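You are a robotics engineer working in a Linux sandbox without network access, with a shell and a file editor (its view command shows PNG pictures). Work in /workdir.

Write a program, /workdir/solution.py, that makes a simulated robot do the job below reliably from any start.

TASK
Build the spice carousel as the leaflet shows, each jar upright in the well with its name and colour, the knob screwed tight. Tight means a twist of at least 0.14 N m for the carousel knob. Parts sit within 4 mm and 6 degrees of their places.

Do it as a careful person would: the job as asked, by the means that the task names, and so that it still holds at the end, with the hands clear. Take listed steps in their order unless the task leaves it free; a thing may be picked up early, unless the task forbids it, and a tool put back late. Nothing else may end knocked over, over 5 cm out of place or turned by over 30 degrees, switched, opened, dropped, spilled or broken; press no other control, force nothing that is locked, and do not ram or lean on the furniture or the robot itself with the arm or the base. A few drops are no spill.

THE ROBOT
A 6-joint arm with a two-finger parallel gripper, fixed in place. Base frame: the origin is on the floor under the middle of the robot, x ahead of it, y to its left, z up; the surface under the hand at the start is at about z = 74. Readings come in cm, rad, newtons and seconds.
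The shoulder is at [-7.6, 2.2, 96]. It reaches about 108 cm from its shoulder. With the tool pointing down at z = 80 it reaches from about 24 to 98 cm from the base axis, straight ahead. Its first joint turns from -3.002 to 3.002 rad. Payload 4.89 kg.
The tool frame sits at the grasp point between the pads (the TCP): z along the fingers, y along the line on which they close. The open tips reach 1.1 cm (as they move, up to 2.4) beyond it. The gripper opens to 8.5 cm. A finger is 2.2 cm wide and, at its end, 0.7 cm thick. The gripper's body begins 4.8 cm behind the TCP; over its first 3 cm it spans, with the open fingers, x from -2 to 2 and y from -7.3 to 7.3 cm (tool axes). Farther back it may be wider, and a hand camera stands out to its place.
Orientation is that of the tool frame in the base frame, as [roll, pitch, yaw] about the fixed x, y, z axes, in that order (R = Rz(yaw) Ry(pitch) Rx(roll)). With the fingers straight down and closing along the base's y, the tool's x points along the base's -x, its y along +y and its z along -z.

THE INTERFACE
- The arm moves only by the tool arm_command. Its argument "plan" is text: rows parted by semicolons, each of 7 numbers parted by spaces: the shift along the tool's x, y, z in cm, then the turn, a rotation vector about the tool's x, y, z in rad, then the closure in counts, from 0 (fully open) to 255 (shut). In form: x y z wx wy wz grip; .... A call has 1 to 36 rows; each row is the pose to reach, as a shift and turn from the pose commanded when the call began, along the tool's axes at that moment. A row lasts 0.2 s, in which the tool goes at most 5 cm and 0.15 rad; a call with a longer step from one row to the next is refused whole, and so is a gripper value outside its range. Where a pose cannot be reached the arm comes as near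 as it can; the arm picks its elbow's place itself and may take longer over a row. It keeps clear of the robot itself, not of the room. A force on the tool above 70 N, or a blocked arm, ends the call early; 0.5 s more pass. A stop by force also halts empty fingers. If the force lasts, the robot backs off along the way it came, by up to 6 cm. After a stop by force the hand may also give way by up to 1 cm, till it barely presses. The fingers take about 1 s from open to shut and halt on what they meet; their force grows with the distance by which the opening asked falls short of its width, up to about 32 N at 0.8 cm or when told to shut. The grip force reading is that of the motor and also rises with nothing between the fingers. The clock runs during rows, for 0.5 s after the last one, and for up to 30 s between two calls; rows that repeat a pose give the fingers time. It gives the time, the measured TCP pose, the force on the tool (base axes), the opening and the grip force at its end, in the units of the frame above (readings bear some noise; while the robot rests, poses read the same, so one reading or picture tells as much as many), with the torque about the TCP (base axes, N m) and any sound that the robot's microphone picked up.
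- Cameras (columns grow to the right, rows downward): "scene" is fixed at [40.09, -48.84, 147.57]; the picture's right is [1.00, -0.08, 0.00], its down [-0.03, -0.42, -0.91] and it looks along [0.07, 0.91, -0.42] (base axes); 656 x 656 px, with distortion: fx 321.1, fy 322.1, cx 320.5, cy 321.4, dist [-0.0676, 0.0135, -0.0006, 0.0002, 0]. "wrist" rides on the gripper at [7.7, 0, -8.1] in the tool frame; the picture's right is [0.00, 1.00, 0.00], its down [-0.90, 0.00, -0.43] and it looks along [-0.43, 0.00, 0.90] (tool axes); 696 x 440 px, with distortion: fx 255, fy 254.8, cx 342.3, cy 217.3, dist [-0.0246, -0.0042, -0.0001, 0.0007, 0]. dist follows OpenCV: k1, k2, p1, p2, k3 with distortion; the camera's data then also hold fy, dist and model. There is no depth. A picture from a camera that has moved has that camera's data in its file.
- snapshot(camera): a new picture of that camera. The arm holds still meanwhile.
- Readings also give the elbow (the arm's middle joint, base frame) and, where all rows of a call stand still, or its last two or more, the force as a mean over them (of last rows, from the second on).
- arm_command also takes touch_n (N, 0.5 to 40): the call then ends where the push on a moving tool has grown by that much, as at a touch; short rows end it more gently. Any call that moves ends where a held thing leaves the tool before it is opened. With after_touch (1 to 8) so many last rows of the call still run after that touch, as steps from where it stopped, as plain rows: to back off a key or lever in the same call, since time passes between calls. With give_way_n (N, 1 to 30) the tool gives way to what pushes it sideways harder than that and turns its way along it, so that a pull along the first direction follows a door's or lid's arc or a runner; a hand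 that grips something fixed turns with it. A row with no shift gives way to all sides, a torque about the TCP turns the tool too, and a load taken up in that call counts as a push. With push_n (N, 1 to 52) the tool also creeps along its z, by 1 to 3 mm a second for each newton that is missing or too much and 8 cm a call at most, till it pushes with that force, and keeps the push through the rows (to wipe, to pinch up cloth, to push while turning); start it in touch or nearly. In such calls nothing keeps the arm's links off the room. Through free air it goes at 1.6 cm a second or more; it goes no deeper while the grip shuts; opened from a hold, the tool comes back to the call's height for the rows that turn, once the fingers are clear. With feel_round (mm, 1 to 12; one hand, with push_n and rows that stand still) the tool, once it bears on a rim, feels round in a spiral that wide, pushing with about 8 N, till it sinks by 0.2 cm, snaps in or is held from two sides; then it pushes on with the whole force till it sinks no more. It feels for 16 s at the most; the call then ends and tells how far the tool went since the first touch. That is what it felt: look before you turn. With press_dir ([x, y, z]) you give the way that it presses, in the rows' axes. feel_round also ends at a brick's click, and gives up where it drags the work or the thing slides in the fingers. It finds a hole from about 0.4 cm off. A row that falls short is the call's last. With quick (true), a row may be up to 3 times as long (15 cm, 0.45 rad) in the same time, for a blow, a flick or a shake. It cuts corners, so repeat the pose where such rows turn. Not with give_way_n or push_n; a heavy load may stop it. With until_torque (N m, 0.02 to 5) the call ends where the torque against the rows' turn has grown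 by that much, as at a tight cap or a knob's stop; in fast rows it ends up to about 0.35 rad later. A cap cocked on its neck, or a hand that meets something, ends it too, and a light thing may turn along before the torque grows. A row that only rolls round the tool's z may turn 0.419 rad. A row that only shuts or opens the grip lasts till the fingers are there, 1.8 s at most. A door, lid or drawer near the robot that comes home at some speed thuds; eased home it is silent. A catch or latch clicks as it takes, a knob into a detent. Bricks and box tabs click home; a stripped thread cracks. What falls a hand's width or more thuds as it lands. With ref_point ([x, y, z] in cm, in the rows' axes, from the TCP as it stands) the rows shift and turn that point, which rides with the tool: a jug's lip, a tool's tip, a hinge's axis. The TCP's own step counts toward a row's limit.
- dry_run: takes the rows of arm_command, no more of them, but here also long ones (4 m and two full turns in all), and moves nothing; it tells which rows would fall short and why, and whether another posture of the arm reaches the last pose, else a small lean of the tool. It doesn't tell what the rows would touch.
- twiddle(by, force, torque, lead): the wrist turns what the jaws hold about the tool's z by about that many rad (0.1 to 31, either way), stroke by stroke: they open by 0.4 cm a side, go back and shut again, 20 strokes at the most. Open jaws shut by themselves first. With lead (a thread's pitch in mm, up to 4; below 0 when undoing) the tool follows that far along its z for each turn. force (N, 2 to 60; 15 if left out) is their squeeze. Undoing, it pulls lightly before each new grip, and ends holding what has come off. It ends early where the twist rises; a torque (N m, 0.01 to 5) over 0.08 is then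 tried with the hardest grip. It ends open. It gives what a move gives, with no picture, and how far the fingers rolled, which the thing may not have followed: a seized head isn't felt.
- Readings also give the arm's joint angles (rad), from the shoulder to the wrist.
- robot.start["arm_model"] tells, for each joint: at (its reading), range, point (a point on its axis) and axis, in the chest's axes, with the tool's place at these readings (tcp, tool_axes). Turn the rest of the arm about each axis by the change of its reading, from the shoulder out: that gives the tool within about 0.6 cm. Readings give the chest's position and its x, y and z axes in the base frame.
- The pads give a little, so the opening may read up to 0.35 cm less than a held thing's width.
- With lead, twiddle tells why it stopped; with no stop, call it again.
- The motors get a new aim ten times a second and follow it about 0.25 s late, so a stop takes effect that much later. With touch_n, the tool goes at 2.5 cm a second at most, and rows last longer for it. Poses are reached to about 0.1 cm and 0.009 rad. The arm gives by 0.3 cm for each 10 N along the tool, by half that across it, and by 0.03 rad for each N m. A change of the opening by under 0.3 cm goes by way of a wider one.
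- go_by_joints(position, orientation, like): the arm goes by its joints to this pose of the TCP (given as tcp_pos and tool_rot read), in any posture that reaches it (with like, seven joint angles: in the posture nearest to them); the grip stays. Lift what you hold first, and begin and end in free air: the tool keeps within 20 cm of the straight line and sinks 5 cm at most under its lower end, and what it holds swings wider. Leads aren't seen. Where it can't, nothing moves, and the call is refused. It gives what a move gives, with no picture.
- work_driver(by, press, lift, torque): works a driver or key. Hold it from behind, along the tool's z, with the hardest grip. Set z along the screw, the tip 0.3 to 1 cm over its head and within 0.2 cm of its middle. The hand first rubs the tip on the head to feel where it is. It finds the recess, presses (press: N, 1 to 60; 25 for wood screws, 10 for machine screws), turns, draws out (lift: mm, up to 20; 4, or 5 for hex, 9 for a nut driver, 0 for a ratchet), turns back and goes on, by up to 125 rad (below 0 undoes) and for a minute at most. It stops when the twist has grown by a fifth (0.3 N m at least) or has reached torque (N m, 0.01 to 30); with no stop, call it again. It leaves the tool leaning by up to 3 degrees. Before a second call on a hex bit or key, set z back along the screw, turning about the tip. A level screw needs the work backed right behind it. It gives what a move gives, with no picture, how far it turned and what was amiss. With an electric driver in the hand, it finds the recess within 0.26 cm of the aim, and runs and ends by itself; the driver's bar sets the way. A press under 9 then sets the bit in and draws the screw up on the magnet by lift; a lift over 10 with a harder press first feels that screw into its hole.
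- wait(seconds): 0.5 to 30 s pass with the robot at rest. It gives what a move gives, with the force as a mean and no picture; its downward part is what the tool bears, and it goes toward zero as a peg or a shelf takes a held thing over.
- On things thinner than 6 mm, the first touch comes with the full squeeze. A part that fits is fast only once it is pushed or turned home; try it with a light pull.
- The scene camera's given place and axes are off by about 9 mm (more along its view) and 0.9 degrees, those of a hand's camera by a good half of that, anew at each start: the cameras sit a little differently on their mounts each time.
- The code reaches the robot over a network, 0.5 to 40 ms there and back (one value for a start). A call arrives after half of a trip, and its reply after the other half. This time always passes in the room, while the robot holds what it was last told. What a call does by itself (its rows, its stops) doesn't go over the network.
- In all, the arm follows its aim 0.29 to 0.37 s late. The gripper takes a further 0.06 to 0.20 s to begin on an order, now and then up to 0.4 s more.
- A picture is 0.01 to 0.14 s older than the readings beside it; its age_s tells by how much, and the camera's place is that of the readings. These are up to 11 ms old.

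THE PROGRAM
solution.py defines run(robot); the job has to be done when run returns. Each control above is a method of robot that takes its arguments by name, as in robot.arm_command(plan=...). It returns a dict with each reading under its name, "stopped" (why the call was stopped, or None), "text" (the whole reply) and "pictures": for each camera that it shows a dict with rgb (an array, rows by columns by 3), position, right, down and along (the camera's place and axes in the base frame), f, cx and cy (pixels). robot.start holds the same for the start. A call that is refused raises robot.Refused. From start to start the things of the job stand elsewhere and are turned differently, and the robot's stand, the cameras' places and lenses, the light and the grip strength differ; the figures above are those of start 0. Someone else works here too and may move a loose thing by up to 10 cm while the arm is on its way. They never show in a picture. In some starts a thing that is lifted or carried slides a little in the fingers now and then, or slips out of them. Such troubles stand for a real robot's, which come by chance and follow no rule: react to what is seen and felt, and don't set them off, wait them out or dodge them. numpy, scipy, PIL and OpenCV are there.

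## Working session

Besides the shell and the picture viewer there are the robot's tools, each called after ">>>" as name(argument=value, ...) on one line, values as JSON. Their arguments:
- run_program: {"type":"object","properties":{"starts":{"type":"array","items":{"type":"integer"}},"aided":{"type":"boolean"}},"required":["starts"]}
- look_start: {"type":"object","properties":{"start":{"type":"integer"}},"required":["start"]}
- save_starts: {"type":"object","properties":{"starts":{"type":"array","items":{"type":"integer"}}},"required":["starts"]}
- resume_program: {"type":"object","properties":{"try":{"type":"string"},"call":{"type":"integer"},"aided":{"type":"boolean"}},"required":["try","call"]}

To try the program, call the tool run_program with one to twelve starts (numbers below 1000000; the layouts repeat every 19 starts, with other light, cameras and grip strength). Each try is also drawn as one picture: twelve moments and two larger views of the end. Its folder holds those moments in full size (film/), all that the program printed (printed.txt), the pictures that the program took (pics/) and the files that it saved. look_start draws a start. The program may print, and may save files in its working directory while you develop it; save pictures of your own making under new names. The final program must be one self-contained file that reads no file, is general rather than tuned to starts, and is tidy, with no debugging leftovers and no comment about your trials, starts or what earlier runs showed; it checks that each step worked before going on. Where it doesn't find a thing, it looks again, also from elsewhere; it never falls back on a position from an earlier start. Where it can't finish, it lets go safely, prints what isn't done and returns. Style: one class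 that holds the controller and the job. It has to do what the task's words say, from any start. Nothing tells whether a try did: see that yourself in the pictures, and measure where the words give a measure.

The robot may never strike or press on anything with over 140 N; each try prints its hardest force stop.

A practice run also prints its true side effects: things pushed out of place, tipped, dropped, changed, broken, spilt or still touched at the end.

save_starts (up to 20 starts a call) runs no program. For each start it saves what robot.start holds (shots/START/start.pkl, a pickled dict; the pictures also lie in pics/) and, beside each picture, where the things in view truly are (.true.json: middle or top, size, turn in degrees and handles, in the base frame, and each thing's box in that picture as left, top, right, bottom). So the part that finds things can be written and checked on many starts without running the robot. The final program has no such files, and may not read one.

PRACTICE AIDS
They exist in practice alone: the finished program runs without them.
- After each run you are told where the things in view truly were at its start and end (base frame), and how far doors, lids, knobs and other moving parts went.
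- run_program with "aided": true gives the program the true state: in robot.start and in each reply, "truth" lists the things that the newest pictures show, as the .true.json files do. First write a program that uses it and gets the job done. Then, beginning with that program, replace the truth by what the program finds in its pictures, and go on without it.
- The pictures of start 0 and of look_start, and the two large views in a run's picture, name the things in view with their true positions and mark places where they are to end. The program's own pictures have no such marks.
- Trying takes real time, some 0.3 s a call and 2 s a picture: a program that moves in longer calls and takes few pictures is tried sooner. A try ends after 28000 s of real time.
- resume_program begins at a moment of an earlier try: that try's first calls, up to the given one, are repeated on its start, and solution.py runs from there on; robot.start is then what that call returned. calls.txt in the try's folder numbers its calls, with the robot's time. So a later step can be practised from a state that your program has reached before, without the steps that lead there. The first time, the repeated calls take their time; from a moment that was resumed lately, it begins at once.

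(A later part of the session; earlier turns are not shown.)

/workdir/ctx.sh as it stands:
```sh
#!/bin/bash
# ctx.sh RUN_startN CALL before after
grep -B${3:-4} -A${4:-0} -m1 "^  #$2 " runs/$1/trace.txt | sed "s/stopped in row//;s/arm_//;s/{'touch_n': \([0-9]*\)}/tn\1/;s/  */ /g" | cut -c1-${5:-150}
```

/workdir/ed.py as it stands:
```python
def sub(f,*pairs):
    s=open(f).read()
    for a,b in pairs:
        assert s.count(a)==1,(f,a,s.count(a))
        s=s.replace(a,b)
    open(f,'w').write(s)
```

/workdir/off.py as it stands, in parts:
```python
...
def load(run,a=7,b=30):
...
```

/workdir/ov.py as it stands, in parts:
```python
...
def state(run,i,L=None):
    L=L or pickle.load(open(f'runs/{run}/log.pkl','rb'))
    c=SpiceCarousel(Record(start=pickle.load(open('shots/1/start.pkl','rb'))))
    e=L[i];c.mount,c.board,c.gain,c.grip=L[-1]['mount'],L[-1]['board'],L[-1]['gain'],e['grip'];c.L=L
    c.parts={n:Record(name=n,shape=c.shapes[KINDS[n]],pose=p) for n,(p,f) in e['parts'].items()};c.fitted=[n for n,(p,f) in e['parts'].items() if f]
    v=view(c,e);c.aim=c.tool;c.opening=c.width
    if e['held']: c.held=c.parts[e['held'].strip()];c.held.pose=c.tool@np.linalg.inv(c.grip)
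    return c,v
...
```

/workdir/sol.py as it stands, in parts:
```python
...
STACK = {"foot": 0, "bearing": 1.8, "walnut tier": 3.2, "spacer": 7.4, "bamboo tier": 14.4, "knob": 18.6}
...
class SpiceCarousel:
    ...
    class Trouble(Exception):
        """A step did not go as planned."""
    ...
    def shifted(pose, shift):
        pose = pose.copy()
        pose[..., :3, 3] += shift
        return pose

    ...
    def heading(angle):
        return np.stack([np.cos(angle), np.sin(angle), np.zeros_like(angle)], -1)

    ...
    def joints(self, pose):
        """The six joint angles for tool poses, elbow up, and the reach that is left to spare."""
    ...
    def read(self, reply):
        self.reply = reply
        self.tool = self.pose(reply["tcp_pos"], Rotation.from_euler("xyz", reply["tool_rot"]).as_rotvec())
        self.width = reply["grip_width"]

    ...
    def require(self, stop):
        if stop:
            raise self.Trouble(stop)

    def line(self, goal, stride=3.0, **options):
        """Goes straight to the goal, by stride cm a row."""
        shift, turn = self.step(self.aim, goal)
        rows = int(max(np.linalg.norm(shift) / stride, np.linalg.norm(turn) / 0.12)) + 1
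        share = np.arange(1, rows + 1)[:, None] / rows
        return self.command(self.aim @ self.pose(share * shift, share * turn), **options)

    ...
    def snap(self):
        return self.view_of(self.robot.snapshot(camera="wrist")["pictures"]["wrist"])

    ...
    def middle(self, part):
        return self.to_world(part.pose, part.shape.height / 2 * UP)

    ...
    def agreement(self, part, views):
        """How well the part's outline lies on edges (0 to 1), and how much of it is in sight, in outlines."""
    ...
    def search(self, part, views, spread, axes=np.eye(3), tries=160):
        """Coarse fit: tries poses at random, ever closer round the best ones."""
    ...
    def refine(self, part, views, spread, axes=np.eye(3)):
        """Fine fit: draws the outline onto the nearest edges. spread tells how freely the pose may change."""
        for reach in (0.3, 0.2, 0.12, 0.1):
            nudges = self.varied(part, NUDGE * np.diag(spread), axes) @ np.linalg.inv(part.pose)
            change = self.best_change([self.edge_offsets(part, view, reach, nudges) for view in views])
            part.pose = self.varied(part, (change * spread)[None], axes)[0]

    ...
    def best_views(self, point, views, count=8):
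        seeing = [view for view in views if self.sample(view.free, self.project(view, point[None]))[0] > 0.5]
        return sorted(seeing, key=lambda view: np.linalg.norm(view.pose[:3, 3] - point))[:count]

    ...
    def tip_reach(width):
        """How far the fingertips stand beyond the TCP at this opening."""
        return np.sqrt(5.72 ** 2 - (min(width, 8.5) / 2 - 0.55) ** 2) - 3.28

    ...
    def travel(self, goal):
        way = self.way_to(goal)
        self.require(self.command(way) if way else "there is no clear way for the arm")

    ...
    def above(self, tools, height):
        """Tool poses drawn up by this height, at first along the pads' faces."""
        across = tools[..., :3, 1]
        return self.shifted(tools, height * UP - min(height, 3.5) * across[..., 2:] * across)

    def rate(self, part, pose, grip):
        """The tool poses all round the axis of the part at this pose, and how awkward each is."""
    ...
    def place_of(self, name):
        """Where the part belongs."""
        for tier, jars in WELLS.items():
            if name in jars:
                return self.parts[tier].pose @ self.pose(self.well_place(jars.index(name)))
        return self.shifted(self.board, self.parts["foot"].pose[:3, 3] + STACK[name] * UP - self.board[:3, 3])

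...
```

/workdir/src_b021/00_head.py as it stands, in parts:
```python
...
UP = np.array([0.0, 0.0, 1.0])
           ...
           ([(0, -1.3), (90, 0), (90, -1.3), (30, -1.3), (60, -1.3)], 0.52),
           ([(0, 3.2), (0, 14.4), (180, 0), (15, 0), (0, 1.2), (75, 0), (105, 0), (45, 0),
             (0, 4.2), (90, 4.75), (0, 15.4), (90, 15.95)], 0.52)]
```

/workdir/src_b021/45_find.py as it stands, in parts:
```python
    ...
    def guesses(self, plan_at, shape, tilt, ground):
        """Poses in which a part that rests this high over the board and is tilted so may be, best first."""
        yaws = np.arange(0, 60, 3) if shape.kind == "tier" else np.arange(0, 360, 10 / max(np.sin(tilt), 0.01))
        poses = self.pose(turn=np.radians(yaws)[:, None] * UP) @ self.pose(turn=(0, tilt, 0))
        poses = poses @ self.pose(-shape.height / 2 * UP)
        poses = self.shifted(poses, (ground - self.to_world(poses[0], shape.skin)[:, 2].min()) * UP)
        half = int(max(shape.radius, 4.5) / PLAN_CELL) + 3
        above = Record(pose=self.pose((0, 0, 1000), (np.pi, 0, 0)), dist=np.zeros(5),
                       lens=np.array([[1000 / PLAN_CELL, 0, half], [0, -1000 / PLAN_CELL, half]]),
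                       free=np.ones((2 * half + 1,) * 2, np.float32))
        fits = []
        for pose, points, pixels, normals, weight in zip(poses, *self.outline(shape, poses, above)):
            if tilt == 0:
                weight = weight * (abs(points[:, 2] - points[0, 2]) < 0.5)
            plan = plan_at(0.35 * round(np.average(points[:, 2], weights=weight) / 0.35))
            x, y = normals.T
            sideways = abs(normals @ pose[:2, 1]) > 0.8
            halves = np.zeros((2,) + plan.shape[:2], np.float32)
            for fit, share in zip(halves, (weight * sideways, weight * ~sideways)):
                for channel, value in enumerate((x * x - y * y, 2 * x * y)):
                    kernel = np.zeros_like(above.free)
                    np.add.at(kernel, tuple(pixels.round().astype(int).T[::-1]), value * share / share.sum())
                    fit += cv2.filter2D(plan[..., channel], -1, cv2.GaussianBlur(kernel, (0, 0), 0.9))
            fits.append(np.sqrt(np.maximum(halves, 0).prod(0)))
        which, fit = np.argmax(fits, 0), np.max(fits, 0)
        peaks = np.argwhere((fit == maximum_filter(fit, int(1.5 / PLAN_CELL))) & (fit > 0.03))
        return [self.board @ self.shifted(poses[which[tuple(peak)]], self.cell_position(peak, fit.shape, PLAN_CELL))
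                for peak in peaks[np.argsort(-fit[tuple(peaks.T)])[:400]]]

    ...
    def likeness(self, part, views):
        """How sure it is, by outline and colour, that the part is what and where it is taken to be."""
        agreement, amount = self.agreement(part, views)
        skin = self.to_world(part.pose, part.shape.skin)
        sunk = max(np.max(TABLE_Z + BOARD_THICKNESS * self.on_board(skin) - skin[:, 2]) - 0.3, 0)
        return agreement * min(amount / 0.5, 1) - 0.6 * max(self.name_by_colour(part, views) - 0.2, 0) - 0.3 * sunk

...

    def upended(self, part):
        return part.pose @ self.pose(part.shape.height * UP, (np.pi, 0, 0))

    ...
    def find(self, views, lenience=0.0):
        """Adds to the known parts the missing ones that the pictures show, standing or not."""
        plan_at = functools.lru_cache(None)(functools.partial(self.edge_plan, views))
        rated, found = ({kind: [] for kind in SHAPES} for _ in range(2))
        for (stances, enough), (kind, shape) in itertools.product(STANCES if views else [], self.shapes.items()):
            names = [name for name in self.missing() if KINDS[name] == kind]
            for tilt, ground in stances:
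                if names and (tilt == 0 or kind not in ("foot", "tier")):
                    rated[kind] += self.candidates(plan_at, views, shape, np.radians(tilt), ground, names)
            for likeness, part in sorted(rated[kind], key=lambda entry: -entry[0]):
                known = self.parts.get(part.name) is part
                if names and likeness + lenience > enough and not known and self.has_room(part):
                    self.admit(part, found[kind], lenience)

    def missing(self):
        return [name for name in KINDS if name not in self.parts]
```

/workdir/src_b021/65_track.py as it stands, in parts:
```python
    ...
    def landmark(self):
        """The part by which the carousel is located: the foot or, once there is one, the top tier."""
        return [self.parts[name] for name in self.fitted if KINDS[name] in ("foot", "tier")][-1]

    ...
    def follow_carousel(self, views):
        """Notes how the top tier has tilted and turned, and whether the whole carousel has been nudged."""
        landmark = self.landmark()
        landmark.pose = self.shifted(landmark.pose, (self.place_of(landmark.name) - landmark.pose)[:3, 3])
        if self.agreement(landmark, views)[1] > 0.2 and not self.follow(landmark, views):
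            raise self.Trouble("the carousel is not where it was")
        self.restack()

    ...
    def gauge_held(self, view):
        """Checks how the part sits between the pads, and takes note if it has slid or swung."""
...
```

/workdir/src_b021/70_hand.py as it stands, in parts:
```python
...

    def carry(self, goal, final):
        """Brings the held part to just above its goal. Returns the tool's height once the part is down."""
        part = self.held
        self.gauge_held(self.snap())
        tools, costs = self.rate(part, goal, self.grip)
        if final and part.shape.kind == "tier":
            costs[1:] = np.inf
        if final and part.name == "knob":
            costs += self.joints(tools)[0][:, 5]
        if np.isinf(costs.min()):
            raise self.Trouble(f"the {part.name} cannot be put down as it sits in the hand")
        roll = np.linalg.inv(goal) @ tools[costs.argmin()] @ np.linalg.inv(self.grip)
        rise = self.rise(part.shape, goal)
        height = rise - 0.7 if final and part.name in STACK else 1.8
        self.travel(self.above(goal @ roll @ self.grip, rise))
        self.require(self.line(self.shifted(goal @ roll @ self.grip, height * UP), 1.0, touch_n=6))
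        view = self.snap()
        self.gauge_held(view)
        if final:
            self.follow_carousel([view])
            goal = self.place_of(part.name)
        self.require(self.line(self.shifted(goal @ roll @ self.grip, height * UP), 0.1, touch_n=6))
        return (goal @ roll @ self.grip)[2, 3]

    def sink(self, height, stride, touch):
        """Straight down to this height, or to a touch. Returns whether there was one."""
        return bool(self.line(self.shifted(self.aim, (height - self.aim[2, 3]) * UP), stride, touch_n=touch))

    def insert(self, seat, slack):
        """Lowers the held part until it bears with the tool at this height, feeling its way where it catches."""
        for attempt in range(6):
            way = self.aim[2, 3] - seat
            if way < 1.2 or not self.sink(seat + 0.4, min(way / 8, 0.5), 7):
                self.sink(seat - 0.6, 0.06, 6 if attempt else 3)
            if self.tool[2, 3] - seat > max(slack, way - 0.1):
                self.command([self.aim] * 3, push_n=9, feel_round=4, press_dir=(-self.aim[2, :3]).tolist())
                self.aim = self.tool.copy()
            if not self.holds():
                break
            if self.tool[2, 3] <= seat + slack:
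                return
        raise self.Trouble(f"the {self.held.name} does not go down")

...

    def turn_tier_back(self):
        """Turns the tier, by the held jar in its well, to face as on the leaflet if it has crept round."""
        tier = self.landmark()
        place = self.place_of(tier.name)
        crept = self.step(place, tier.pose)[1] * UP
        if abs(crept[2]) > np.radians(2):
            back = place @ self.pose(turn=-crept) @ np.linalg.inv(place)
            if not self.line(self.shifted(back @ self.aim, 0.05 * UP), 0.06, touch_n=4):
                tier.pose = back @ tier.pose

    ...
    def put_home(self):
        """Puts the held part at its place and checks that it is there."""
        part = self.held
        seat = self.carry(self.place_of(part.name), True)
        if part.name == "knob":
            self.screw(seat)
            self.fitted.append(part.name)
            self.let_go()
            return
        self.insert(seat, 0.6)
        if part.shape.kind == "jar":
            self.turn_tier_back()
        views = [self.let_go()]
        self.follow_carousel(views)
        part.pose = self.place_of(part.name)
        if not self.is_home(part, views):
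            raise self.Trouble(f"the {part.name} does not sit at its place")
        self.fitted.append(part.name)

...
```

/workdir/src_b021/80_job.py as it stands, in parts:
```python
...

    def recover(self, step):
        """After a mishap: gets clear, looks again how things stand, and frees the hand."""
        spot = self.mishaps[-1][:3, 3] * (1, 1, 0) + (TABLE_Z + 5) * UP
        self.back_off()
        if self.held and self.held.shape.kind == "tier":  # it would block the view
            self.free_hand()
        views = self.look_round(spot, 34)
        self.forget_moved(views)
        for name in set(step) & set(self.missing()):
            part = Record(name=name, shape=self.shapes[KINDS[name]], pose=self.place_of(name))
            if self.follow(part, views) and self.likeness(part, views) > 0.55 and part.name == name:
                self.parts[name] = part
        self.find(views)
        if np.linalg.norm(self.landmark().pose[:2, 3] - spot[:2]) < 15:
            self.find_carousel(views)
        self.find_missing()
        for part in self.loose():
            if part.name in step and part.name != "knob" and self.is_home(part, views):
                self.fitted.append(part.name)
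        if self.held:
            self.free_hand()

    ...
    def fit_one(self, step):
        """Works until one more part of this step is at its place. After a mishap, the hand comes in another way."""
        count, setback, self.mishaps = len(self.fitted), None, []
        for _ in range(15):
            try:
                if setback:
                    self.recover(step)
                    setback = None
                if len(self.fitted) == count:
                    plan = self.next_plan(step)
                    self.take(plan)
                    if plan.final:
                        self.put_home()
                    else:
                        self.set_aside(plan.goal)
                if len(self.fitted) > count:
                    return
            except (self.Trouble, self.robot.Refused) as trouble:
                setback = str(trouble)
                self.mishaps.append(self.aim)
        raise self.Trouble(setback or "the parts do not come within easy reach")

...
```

```bash
cd /workdir && awk '/^TAKE walnut/{f=1} f' runs/021_start68/trace.txt | cut -c1-200 | sed -n '12,62p'
```

```text
  #127 arm_ 6 {'touch_n': 12} t 272.6 [49.15, -12.84, 82.87] F [0.4, -0.7, -1.9] w 2.76  off [-0.04 -0.02 -0.  ] 0.1
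  #128 arm_ 4  t 274.1 [49.12, -12.81, 88.41] F [0.1, 0.5, -2.5] w 2.76  off [-0.07  0.01 -0.  ] 0.3
FAULT shift
  #129 snap 57
    gauge walnut tier a0.87 m0.61 at [ 49.75 -12.47  86.06] tilt 0.1 yaw -89.9 err [0.05 0.03 0.06] T0 d [-0.  0. -0.] [0. 0. 0.]
  #130 arm_ 18  t 278.5 [65.1, -38.52, 101.0] F [-0.2, -0.1, -1.6] w 2.76  off [ 0.12 -0.15  0.07] 0.1
  #131 arm_ 1 {'touch_n': 6} t 279.5 [65.05, -38.4, 100.23] F [-1.2, -0.5, -1.3] w 2.76  off [ 0.07 -0.03  0.  ] 0.1
  #132 snap 58
    gauge walnut tier a0.86 m0.61 at [ 65.67 -38.06  97.88] tilt 0.1 yaw -89.9 err [-0.03 -0.06  0.08] T0 d [ 0. -0. -0.] [ 0. -0.  0.]
  #133 arm_ 1 {'touch_n': 6} t 280.4 [65.05, -38.4, 100.24] F [-0.8, 0.1, -2.3] w 2.76  off [ 0.07 -0.03  0.01] 0.1
  #134 arm_ 34 {'touch_n': 7} t 283.9 [64.72, -38.42, 94.27] F [-3.9, -2.6, -0.4] w 2.63 stopped in row 14: TOUCH off [-0.28 -0.04 10.94] 0.1
  #135 arm_ 22 {'touch_n': 7} t 284.9 [64.79, -38.44, 94.23] F [-2.2, -0.4, -1.0] w 2.63 stopped in row 3: TOUCH off [ 0.07 -0.02 10.9 ] 0.1
  #136 arm_ 3 {'push_n': 9, 'feel_round': 4} t 293.6 [63.88, -38.86, 89.15] F [-3.6, -1.2, 1.4] w 2.63 
     TEXT ['the tool went since the first touch: [-0.9, -0.4, -4.97]'] off [-0.91 -0.42 -5.08] 8.7
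  #137 arm_ 12 {'touch_n': 7} t 295.3 [63.85, -38.91, 87.21] F [-3.0, -2.0, -0.9] w 2.63 stopped in row 6: TOUCH off [-0.03 -0.05  3.88] 0.4
  #138 arm_ 8 {'touch_n': 7} t 296.5 [63.76, -39.01, 86.7] F [-3.2, -2.0, -3.1] w 2.63 stopped in row 3: TOUCH off [-0.09 -0.1   3.37] 0.3
  #139 arm_ 8 {'touch_n': 7} t 297.6 [63.76, -39.01, 86.51] F [-3.1, -3.0, -2.4] w 2.63 stopped in row 3: TOUCH off [-0.    0.    3.18] 0.2
  #140 arm_ 8 {'touch_n': 7} t 298.7 [63.76, -39.03, 86.39] F [0.0, -0.6, -2.5] w 2.63 stopped in row 3: TOUCH off [ 0.   -0.02  3.06] 0.1
TROUBLE the walnut tier does not go down
  #141 arm_ 15 {'touch_n': 15} t 305.4 [63.91, -39.03, 101.36] F [0.0, -0.3, -1.9] w 2.63  off [ 0.15  0.01 -0.03] 0.1
  #142 snap 59
    gauge walnut tier a0.08 m0.62 at [ 64.78 -38.51  99.13] tilt 7.9 yaw -88.8 err [-0.22 -0.21 -0.07] T67 d [-0.  0.  0.] [0. 0. 0.]
  #143 arm_ 18  t 310.0 [49.22, -12.96, 88.4] F [0.2, 0.4, -2.4] w 2.63  off [-0.04 -0.04  0.09] 0.3
  #144 arm_ 7 {'touch_n': 6} t 312.0 [49.25, -12.82, 85.92] F [0.6, 0.4, -1.8] w 2.63 stopped in row 4: TOUCH off [-0.01  0.1   4.31] 0.3
TROUBLE stopped in row 4: the force on the tool changed by as much as was asked; the commanded pose now lies on the row's line, as far along as the tool got
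  #145 arm_ 1 {'touch_n': 15} t 312.9 [49.25, -12.82, 85.96] F [-0.1, 0.5, -1.7] w 2.63  off [ 0.   -0.    0.04] 0.0
  #146 snap 60
    gauge walnut tier a0.09 m0.62 at [ 49.8  -12.41  83.61] tilt 0.1 yaw -80.2 err [-0.2  -0.21  0.01] T58 d [-0. -0. -0.] [0. 0. 0.]
  #147 arm_ 16  t 317.1 [49.33, -12.03, 88.34] F [0.4, 0.1, -1.8] w 2.63  off [ 0.05 -0.04  0.03] 0.2
  #148 arm_ 7 {'touch_n': 6} t 319.1 [49.32, -12.12, 85.86] F [-1.4, 0.7, -1.6] w 2.63 stopped in row 4: TOUCH off [ 0.05 -0.13  4.25] 0.2
TROUBLE stopped in row 4: the force on the tool changed by as much as was asked; the commanded pose now lies on the row's line, as far along as the tool got
  #149 arm_ 1 {'touch_n': 15} t 319.9 [49.33, -12.12, 85.89] F [0.7, 0.8, -1.6] w 2.63  off [ 0.01 -0.    0.03] 0.0
  #150 snap 61
    gauge walnut tier a0.12 m0.62 at [ 49.9  -12.55  83.54] tilt 0.3 yaw -160.4 err [-0.2   0.25  0.04] T56 d [-0.  0.  0.] [ 0.  0. -0.]
  #151 arm_ 19  t 324.8 [50.29, -12.03, 88.3] F [0.2, 0.5, -0.9] w 2.63  off [-0.09 -0.02 -0.01] 0.3
  #152 arm_ 7 {'touch_n': 6} t 326.7 [50.37, -11.96, 85.75] F [0.0, 0.1, -0.6] w 2.67 stopped in row 4: TOUCH off [-0.01  0.05  4.14] 0.4
TROUBLE stopped in row 4: the force on the tool changed by as much as was asked; the commanded pose now lies on the row's line, as far along as the tool got
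  #153 arm_ 1 {'touch_n': 15} t 327.6 [50.37, -11.98, 85.8] F [0.1, 0.2, -0.9] w 2.67  off [-0.   -0.02  0.05] 0.2
  #154 snap 62
    gauge walnut tier a0.93 m0.52 at [ 49.71 -12.58  83.5 ] tilt 54.6 yaw 118.7 err [0.11 0.02 0.1 ] T55 d [-2.12 -0.    0.56] [ 51.49   0.16 -11.49]
  #155 arm_ 9  t 330.4 [48.58, -12.65, 88.35] F [0.4, 0.9, -1.9] w 2.67  off [ 0.05 -0.01  0.24] 0.7
  #156 arm_ 7 {'touch_n': 6} t 333.8 [48.45, -12.67, 81.56] F [-0.1, 0.1, -2.4] w 2.67  off [-0.09 -0.03  0.15] 0.4
  #157 snap 63
    gauge walnut tier a0.93 m0.52 at [ 49.91 -12.48  79.45] tilt 0.5 yaw 80.1 err [0.11 0.02 0.05] T0 d [ 0.03 -0.04  0.02] [ 0.11 -0.41  0.03]
  #158 arm_ 1 {'touch_n': 6} t 334.7 [48.48, -12.69, 81.52] F [0.2, -0.9, -1.2] w 2.67  off [-0.02  0.01  0.09] 0.4
  #159 arm_ 6 {'touch_n': 5} t 336.6 [48.56, -12.77, 80.14] F [0.7, -0.2, -2.6] w 2.67  off [ 0.07 -0.07  0.01] 0.2
  #160 arm_ 19 {'touch_n': 3} t 338.9 [48.53, -12.73, 79.6] F [-2.5, -0.1, 1.9] w 2.67 stopped in row 9: TOUCH off [ 0.02 -0.01  0.97] 0.3
  #161 arm_ 4  t 340.8 [48.53, -12.72, 79.59] F [0.0, -0.5, 0.3] w 3.61  off [ 0.    0.01 -0.01] 0.0
  #162 arm_ 5  t 342.4 [48.42, -12.79, 83.14] F [-0.7, -0.3, 0.5] w 3.61  off [-0.11 -0.06  0.04] 0.0
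  #163 snap 64
  #164 arm_ 3  t 343.8 [48.66, -12.62, 88.11] F [0.9, -0.6, -0.3] w 3.61  off [0.13 0.11 0.  ] 0.0
```

```bash
cd /workdir && grep -E '^(TAKE|TROUBLE|FIND|FAULT)' runs/021_start76/trace.txt | cut -c1-120 | sed -n '14,24p'; grep -n -B3 -A3 'FAULT transit' runs/021_start76/trace.txt | cut -c1-150; awk '/FAULT transit/{f=1} f&&/snap/{print $3; if(++n==5) exit}' runs/021_start76/trace.txt | xargs echo > /tmp/ids; cat /tmp/ids; python ov.py 021_start76 $(cut -d' ' -f1-4 /tmp/ids) && echo drawn; ./ctx.sh 021_start61 142 16 1 | cut -c1-170; ./ctx.sh 021_start61 191 4 1 | cut -c1-170
```

```text
TAKE spacer cost 1.3 lean 8 tilt 8 goal [40.93 56.96 82.63] [0. 0. 1.]  span 2.4
TAKE bamboo tier cost 0.2 lean 0 tilt 0 goal [40.93 56.96 89.63] [0. 0. 1.]  span 2.8
FAULT transit
TROUBLE INJECTED drop
FIND [] missing ['bamboo tier']
FIND [] missing ['bamboo tier']
FIND [] missing ['bamboo tier']
TROUBLE cannot find bamboo tier
FIND [] missing ['bamboo tier']
FIND [] missing ['bamboo tier']
FIND [] missing ['bamboo tier']
357-  #253 arm_ 4  t 432.0 [17.33, 64.09, 79.95] F [0.3, 0.0, 0.6] w 2.7  off [-0.08 -0.04  0.03] 0.4
358-  #254 arm_ 6 {'touch_n': 12} t 433.9 [17.46, 64.15, 82.99] F [-0.5, 0.9, -1.5] w 2.7  off [0.07 0.03 0.06] 0.2
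359-  #255 arm_ 4  t 435.3 [17.34, 64.21, 88.4] F [-0.1, 0.6, -1.0] w 2.7  off [-0.05  0.09 -0.03] 0.2
360:FAULT transit
361-  #256 snap 85
362-    gauge bamboo tier a0.89 m0.56 at [17.4  64.15 85.79] tilt 0.1 yaw -0.3 d [-0. -0.  0.] [ 0. -0.  0.]
363-  #257 arm_ 8  t 437.8 [22.25, 63.42, 101.96] F [0.6, 0.5, -1.6] w 2.7  off [-0.02 -0.02 -0.05] 0.1
85 86 87 88 89
drawn
 #128 snap 54
 gauge walnut tier a0.86 m0.63 at [51. 33.5 85.88] tilt 0.0 yaw -45.2 err [-0.1 -0.1 0.08] T0 d [-0. -0. 0.] [ 0. -0. 0.]
 #129 18 t 262.6 [80.11, 36.73, 100.89] F [0.8, -0.6, -1.9] w 2.74 off [-0.09 -0.03 -0.02] 0.3
 #130 1 tn6 t 263.5 [80.15, 36.75, 100.27] F [0.7, 0.6, -1.9] w 2.74 off [-0.05 -0.01 0.06] 0.2
 #131 snap 55
 gauge walnut tier a0.86 m0.63 at [80.82 37.19 97.93] tilt 0.3 yaw -45.2 err [-0.08 -0.11 0.03] T0 d [ 0. -0. 0.] [0. 0. 0.]
 #132 1 tn6 t 264.4 [80.16, 36.76, 100.23] F [0.2, 0.3, -1.5] w 2.74 off [-0.04 0. 0.02] 0.3
 #133 34 tn7 t 269.0 [80.21, 36.71, 91.41] F [-3.8, -1.5, -3.2] w 2.74 20: TOUCH off [ 0.02 -0.05 8.1 ] 0.0
 #134 17 tn7 t 272.4 [80.17, 36.73, 85.51] F [-1.0, -1.2, -2.3] w 2.73 15: TOUCH off [-0.04 0.02 2.2 ] 0.2
 #135 7 tn7 t 273.6 [80.25, 36.76, 85.33] F [-1.4, -0.4, -1.9] w 2.67 3: TOUCH off [0.08 0.03 2.02] 0.2
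 #136 7 tn7 t 274.7 [80.23, 36.78, 85.11] F [-0.2, -0.1, -2.5] w 2.67 3: TOUCH off [-0.02 0.02 1.8 ] 0.1
 #137 7 tn7 t 276.8 [80.16, 36.79, 83.33] F [0.7, -0.1, -1.0] w 2.67 off [-0.07 0.01 0.02] 0.1
 #138 17 tn6 t 279.8 [80.22, 36.79, 83.05] F [0.7, -0.7, 0.0] w 2.67 12: TOUCH off [0.01 0.01 0.74] 0.1
 #139 4 t 281.6 [80.21, 36.79, 83.05] F [-0.1, -0.1, 0.8] w 3.61 off [-0.01 0. 0. ] 0.0
 #140 5 t 283.3 [80.22, 36.76, 86.49] F [-0.8, 0.0, -0.5] w 3.61 off [-0. -0.03 -0.06] 0.0
 #141 snap 56
 #142 8 t 285.6 [80.26, 36.78, 100.96] F [0.5, -1.1, 0.4] w 3.61 off [ 0.04 -0.01 0.03] 0.2
 follow True walnut tier a0.86 m0.75 at [80.85 37.35 80.56] tilt 0.0 yaw -39.2 err [-0.05 0.05 -0.04] T0
 #188 6 tn7 t 377.4 [84.8, 41.61, 89.09] F [-3.9, 3.5, -2.1] w 3.98 4: TOUCH off [-0.01 -0. 1.03] 0.2
 #189 3 {'push_n': 9, 'feel_round': 4} t 389.1 [84.69, 42.2, 87.73] F [-1.0, 0.6, 1.2] w 3.98 3: it sank and bears again, or is held from two sides
 TEXT ['out of reach, approached as far as the arm can: row 3 (row 3: joint 3 at its end (1 is at the shoulder); short by 0.0 cm and 0.0 rad)', 'the t
 #190 4 t 390.7 [84.69, 42.21, 87.68] F [0.9, 1.0, -0.6] w 4.75 off [ 0. 0.01 -0.05] 0.0
 #191 5 t 392.0 [84.59, 42.16, 88.98] F [-0.4, 0.0, -1.2] w 4.75 off [-0.29 -0.19 -2.23] 0.3
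TROUBLE the arm fell short
```

View /tmp/m.png

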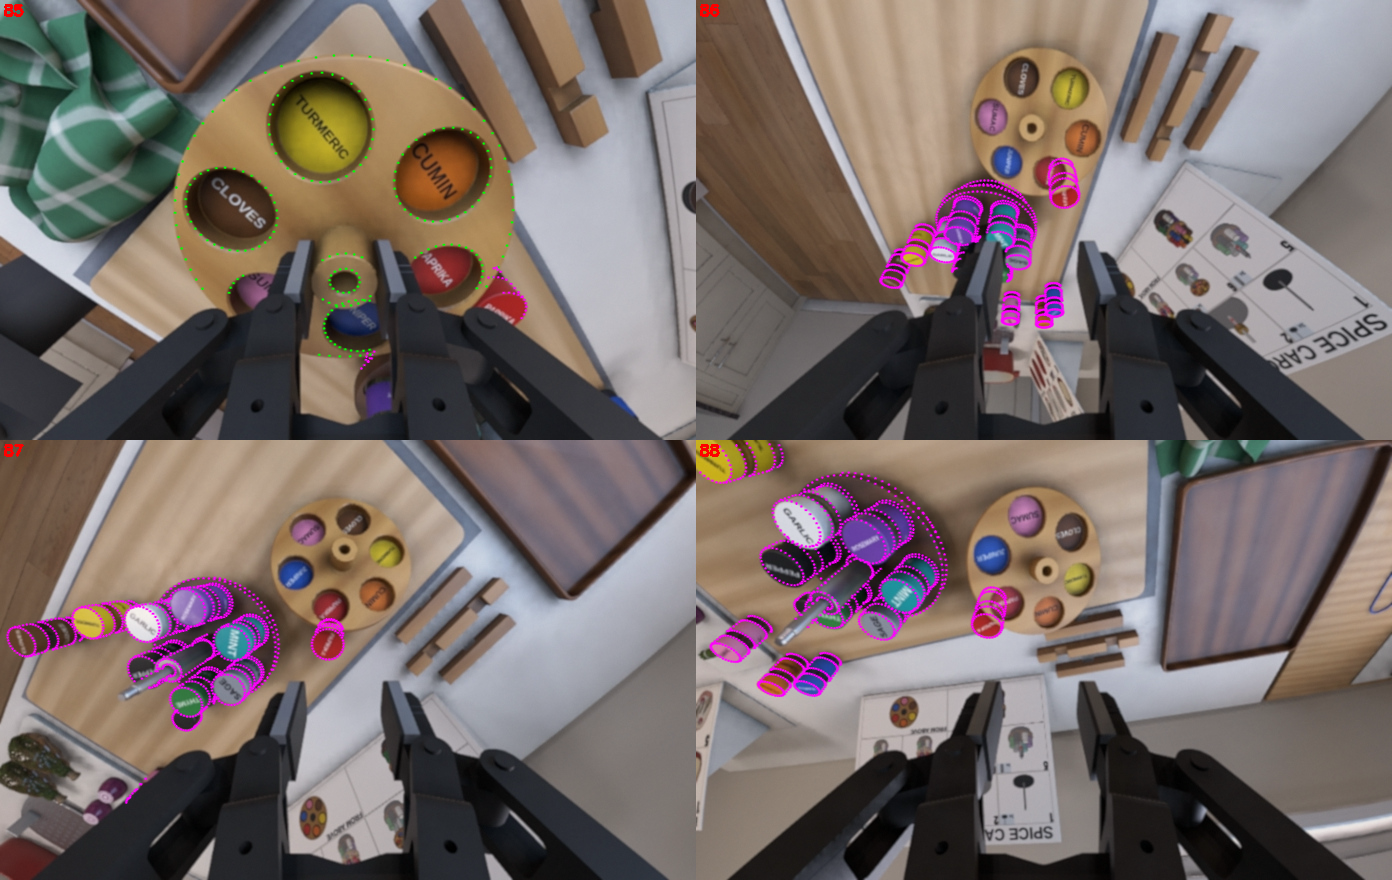

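```bash
cd /workdir && ./ctx.sh 021_start61 191 18 0 | cut -c1-170 | head -15; ./ctx.sh 021_start70 136 4 3 | cut -c1-170;  grep -A1 -m3 'FIND \[(.walnut' runs/021_start70/trace.txt | cut -c1-140
```

```text
 #177 8 tn4 t 352.6 [70.1, 21.25, 81.33] F [0.3, 0.0, 0.3] w 5.92 off [0.02 0.09 0.06] 0.3
 #178 4 t 354.6 [70.1, 21.25, 81.35] F [0.5, -0.2, 0.5] w 3.98 off [0.01 0.06 0.06] 0.2
 #179 6 tn12 t 356.5 [70.22, 21.2, 84.24] F [-0.5, 0.6, 1.0] w 3.98 off [ 0.13 -0. -0.07] 0.2
 #180 4 t 357.9 [70.01, 21.4, 89.77] F [-1.0, -0.3, -0.7] w 3.98 off [-0.07 0.2 -0.04] 0.2
 #181 snap 69
 gauge sage a0.71 m0.29 at [69.92 21.79 85.35] tilt 7.7 err [-0.18 0.49 0.85] T2 d [0.03 0.23 1.92] [ 7.64 -1.05 0.54]
 #182 36 t 366.3 [82.41, 41.03, 102.5] F [0.2, 0.3, -1.7] w 3.98 
 #183 4 t 367.7 [84.53, 41.94, 95.12] F [0.6, -0.5, -0.2] w 3.98 off [ 0.14 -0.14 -0.13] 0.2
 #184 7 tn6 t 371.0 [84.4, 41.99, 88.63] F [-0.6, 0.6, -0.5] w 3.98 off [-0.03 -0.12 0.08] 0.2
 #185 snap 70
 gauge sage a0.79 m0.35 at [84.69 41.48 83.5 ] tilt 8.3 err [-0.01 -0.02 0.1 ] T8 d [ 0.09 -0.08 0.82] [-8.41 0.25 -0.53]
 follow True walnut tier a0.85 m0.59 at [80.82 37.17 80.59] tilt 0.4 yaw -44.0 err [-0.08 0.07 -0.01] T0
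 #186 13 tn6 t 374.5 [84.82, 41.54, 89.42] F [-3.6, 5.7, -2.8] w 3.98 off [-0. 0.27 -0.04] 0.6
 #187 7 tn7 t 376.0 [84.81, 41.61, 89.12] F [-3.6, 3.7, -3.0] w 3.98 5: TOUCH off [-0.01 0.26 1.06] 0.9
 #188 6 tn7 t 377.4 [84.8, 41.61, 89.09] F [-3.9, 3.5, -2.1] w 3.98 4: TOUCH off [-0.01 -0. 1.03] 0.2
 #134 snap 56
 follow True walnut tier a0.91 m0.73 at [27.49 34.82 77.39] tilt 0.0 yaw -0.3 err [-0.01 0.02 -0.01] T0
 follow True walnut tier a0.91 m0.72 at [27.49 34.82 77.4 ] tilt 0.0 yaw -0.3 err [-0.01 0.02 -0. ] T0
 #135 6 tn6 t 246.3 [27.86, 33.98, 82.77] F [-0.5, 0.0, -0.4] w 4.71 off [ 0.02 -0.22 -0.09] 0.3
 #136 snap 57
 follow False walnut tier a0.23 m0.80 at [27.49 34.82 77.4 ] tilt 0.0 yaw -0.3 err [-9.61 0.22 -0. ] T0
 follow False walnut tier a0.23 m0.80 at [27.49 34.82 77.4 ] tilt 0.0 yaw -0.3 err [-9.61 0.22 -0. ] T0
TROUBLE the parts are not where they were
FIND [('walnut tier', 0.92, [37.1, 34.6, 77.4], 1.0)] missing []
    follow True walnut tier a0.92 m3.89 at [37.05 34.58 77.35] tilt 0.0 yaw 0.8 err [-0.05 -0.02 -0.05] T0
```

```bash
cd /workdir && python - <<'E'
from ed import sub
s=open('src/45_find.py').read()
i=s.index('    def upended')
s=s[:i]+'''    def leaning_tiers(self, plan_at, views, tilt, ground):
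        """Candidates for a tier that has one side up on something: level guesses, tipped all ways and fitted."""
        shape = self.shapes["tier"]
        parts = (Record(shape=shape, pose=pose)
                 for pose in self.guesses(plan_at, shape, 0, ground + shape.radius * np.sin(tilt)))
        for level in itertools.islice(filter(self.has_room, parts), 4):
            near = self.best_views(self.middle(level), views, 5)
            for axis in self.heading(np.arange(8) * np.pi / 4) if len(near) > 1 else ():
                part = Record(shape=shape, pose=level.pose @ self.pose(turn=tilt * axis))
                self.search(part, near, (0.7, 0.7, 0.5, 0.1, 0.1, 0.1))
                self.search(part, near, (0.3, 0.3, 0.3, 0.05, 0.05, 0.05))
                self.refine(part, near, (0.3, 0.3, 0.3, 0.05, 0.05, 0.05))
                yield self.likeness(part, near), part

'''+s[i:]
open('src/45_find.py','w').write(s)
sub('src/45_find.py',("""np.radians(tilt), ground, names)
""","""np.radians(tilt), ground, names)
                elif names and kind == "tier" and tilt <= 30:
                    rated[kind] += self.leaning_tiers(plan_at, views, np.radians(tilt), ground)
"""))
sub('src/00_head.py',("(180, 0), (15, 0), (0, 1.2), (75, 0), (105, 0), (45, 0),\n","(180, 0), (10, 0), (22, 0), (0, 1.2), (75, 0), (105, 0), (45, 0),\n"))
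s=open('src/70_hand.py').read()
i=s.index('    def carry');j=s.index('    def sink')
s=s[:i]+'''    def ways_down(self, goal, final):
        """The tool poses that put the held part at the goal, and their costs. The knob needs room to turn."""
        tools, costs = self.rate(self.held, goal, self.grip)
        if final and self.held.shape.kind == "tier":
            costs[1:] = np.inf
        if final and self.held.name == "knob":
            costs += self.joints(tools)[0][:, 5]
        return tools, costs

    def carry(self, goal, final):
        """Brings the held part to just above its goal, anew if it slides much. Returns the tool's final height."""
        part = self.held
        rise = self.rise(part.shape, goal)
        height = rise - 0.7 if final and part.name in STACK else 1.8
        self.gauge_held(self.snap())
        tools, costs = self.ways_down(goal, final)
        for _ in range(3):
            best = costs.argmin()
            if np.isinf(costs[best]):
                break
            self.travel(self.above(tools[best], rise))
            self.require(self.line(self.shifted(tools[best], height * UP), 1.0, touch_n=6))
            view = self.snap()
            self.gauge_held(view)
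            if final:
                self.follow_carousel([view])
                goal = self.place_of(part.name)
            tools, costs = self.ways_down(goal, final)
            if np.isfinite(costs[best]):
                self.require(self.line(self.shifted(tools[best], height * UP), 0.1, touch_n=6))
                return tools[best][2, 3]
            self.require(self.line(self.above(self.aim, rise - height), 1.5))
        raise self.Trouble(f"the {part.name} cannot be put down as it sits in the hand")

'''+s[j:]
open('src/70_hand.py','w').write(s)
sub('src/70_hand.py',("for attempt in range(6):","for attempt in range(9):"),
('''    def turn_tier_back(self):
        """Turns the tier, by the held jar in its well, to face as on the leaflet if it has crept round."""
        tier = self.landmark()
''','''    def turn_back(self, tier):
        """Turns the tier, by its hub or the held jar in its well, to face as on the leaflet if it has crept round."""
'''),
("""        if part.shape.kind == "jar":
            self.turn_tier_back()
""","""        if part.shape.kind == "jar":
            self.turn_back(self.landmark())
        if part.shape.kind == "tier":
            self.gauge_held(self.snap())
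            self.turn_back(part)
"""))
sub('src/65_track.py',("""        fits = []
        for boldness in (0, 1, 2, 4):
            part.pose = expected
            if boldness:
""","""        pads = self.tool @ self.pose((self.tip_reach(self.width) - 0.8) * UP)
        fits = []
        for boldness, swing in ((0, 0), (1, 0), (2, 0), (4, 0), *((4, angle) for angle in np.linspace(-1.25, 1.25, 6))):
            if swing and max(fit[0] for fit in fits) > 0.4:
                break
            part.pose = pads @ self.pose(turn=(0, swing, 0)) @ np.linalg.inv(pads) @ expected
            if boldness:
"""))
sub('src/80_job.py',("def recover(self, step):","def recover(self, step, mishap):"),
("self.mishaps[-1][:3, 3]","mishap[:3, 3]"),
("""        count, setback, self.mishaps = len(self.fitted), None, []
""","""        count, reason = len(self.fitted), "the parts do not come within easy reach"
        self.mishaps, dealt_with = [], 0
"""),
("""                if setback:
                    self.recover(step)
                    setback = None
""","""                if len(self.mishaps) > dealt_with:
                    self.recover(step, self.mishaps[dealt_with])
                    dealt_with = len(self.mishaps)
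"""),
("setback = str(trouble)","reason = str(trouble)"),
('raise self.Trouble(setback or "the parts do not come within easy reach")','raise self.Trouble(reason)'))
E
./build.sh; cat > t31.py <<'E'
# find the missing parts in snaps a..b of a run
from ov import *
run=sys.argv[1];L=pickle.load(open(f'runs/{run}/log.pkl','rb'))
for r in sys.argv[2:]:
    a,b=map(int,r.split('-'));c,v=state(run,a,L);V=[view(c,e) for e in L[a:b+1]];m=c.missing();t=time.time();c.find(V)
    print(r,round(time.time()-t),m,[(n,c.middle(c.parts[n]),c.parts[n].pose[:3,2],c.parts[n].pose[:3,0],round(c.agreement(c.parts[n],V)[0],2)) for n in m if n in c.parts])
E
python t31.py 021_start76 86-90 91-108 109-126
cat > /tmp/t.py <<'E'
import sys;sys.path.insert(0,'/workdir')
from ov import *
L=pickle.load(open('runs/021_start68/log.pkl','rb'))
for i in (59,60,61):
    c,v=state('021_start68',i,L);c.gauge_held(v);print(i,np.degrees(np.arccos(c.held.pose[2,2])),c.agreement(c.held,[v]),c.held.pose[:3,0])
E
python /tmp/t.py
```

```text
86-90 17 ['bamboo tier'] [('bamboo tier', array([21.81, 63.09, 80.74]), array([-0.4 , -0.23,  0.89]), array([ 0.92, -0.11,  0.38]), np.float64(0.9))]
91-108 18 ['bamboo tier'] [('bamboo tier', array([21.79, 63.12, 80.82]), array([-0.4 , -0.22,  0.89]), array([ 0.92, -0.11,  0.38]), np.float64(0.88))]
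109-126 18 ['bamboo tier'] [('bamboo tier', array([21.76, 63.09, 80.82]), array([-0.39, -0.22,  0.89]), array([ 0.92, -0.11,  0.38]), np.float64(0.88))]
59 66.71920778328438 (np.float64(0.5555464983876552), np.float64(0.5568901432257264)) [ 0.32 -0.87 -0.37]
60 49.77995511960931 (np.float64(0.4827529884809536), np.float64(0.5759352591613103)) [ 0.37 -0.88 -0.29]
61 61.911422286217345 (np.float64(0.4993614449531487), np.float64(0.5833600719452211)) [-0.72 -0.58 -0.39]
```

```bash
cd /workdir && cat build.sh && wc -l src/*.py && cat rep.sh && ls
```

```text
#!/bin/bash
cd /workdir; cat src/*.py > sol.py; cp sol.py solution.py; [ "$1" = final ] || cat devtail.py >> solution.py
   52 src/00_head.py
   42 src/01_shapes.py
   68 src/10_class.py
  118 src/20_arm.py
  121 src/30_camera.py
  186 src/40_match.py
  188 src/45_find.py
  136 src/50_board.py
   87 src/55_clear.py
  168 src/60_plan.py
  158 src/65_track.py
  185 src/70_hand.py
   89 src/80_job.py
    4 src/99_run.py
 1602 total
#!/bin/bash
# rep.sh RUN : one line per start
for d in runs/$1_start*; do echo "${d#runs/} $(tail -1 $d/trace.txt | cut -c5-) takes $(grep -c ^TAKE $d/trace.txt) feel $(grep -c "feel_round" $d/trace.txt) slid $(grep gauge $d/trace.txt | grep -vc 'd \[ *-\?0\. *-\?0\. *-\?0\.\]')"; awk '/^TAKE/{p=$2} /^  #/{n=$1} /^TROUBLE/{$1="";sub(/stopped in row [0-9]*: /,"");print "    ",p,n,substr($0,1,45)} /Error/{print}' $d/trace.txt; done
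V1.pkl
ba0.py
base.py
build.sh
colours.pkl
ctx.sh
d.py
devtail.py
dv.py
ed.py
faults.py
hand.py
mos.py
off.py
ortho.py
ov.py
pics
prof.py
rep.sh
resume.sh
rings.py
runs
shots
sol.py
solution.py
src
src_b021
start0
survey.py
t1.py
t10.py
t11.py
t12.py
t13.py
t14.py
t15.py
t16.py
t17.py
t18.py
t19.py
t2.py
t20.py
t21.py
t22.py
t23.py
t24.py
t25.py
t26.py
t27.py
t28.py
t29.py
t3.py
t30.py
t30b.py
t31.py
t4.py
t5.py
t6.py
t7.py
t8.py
t9.py
x.py
zo.py
```

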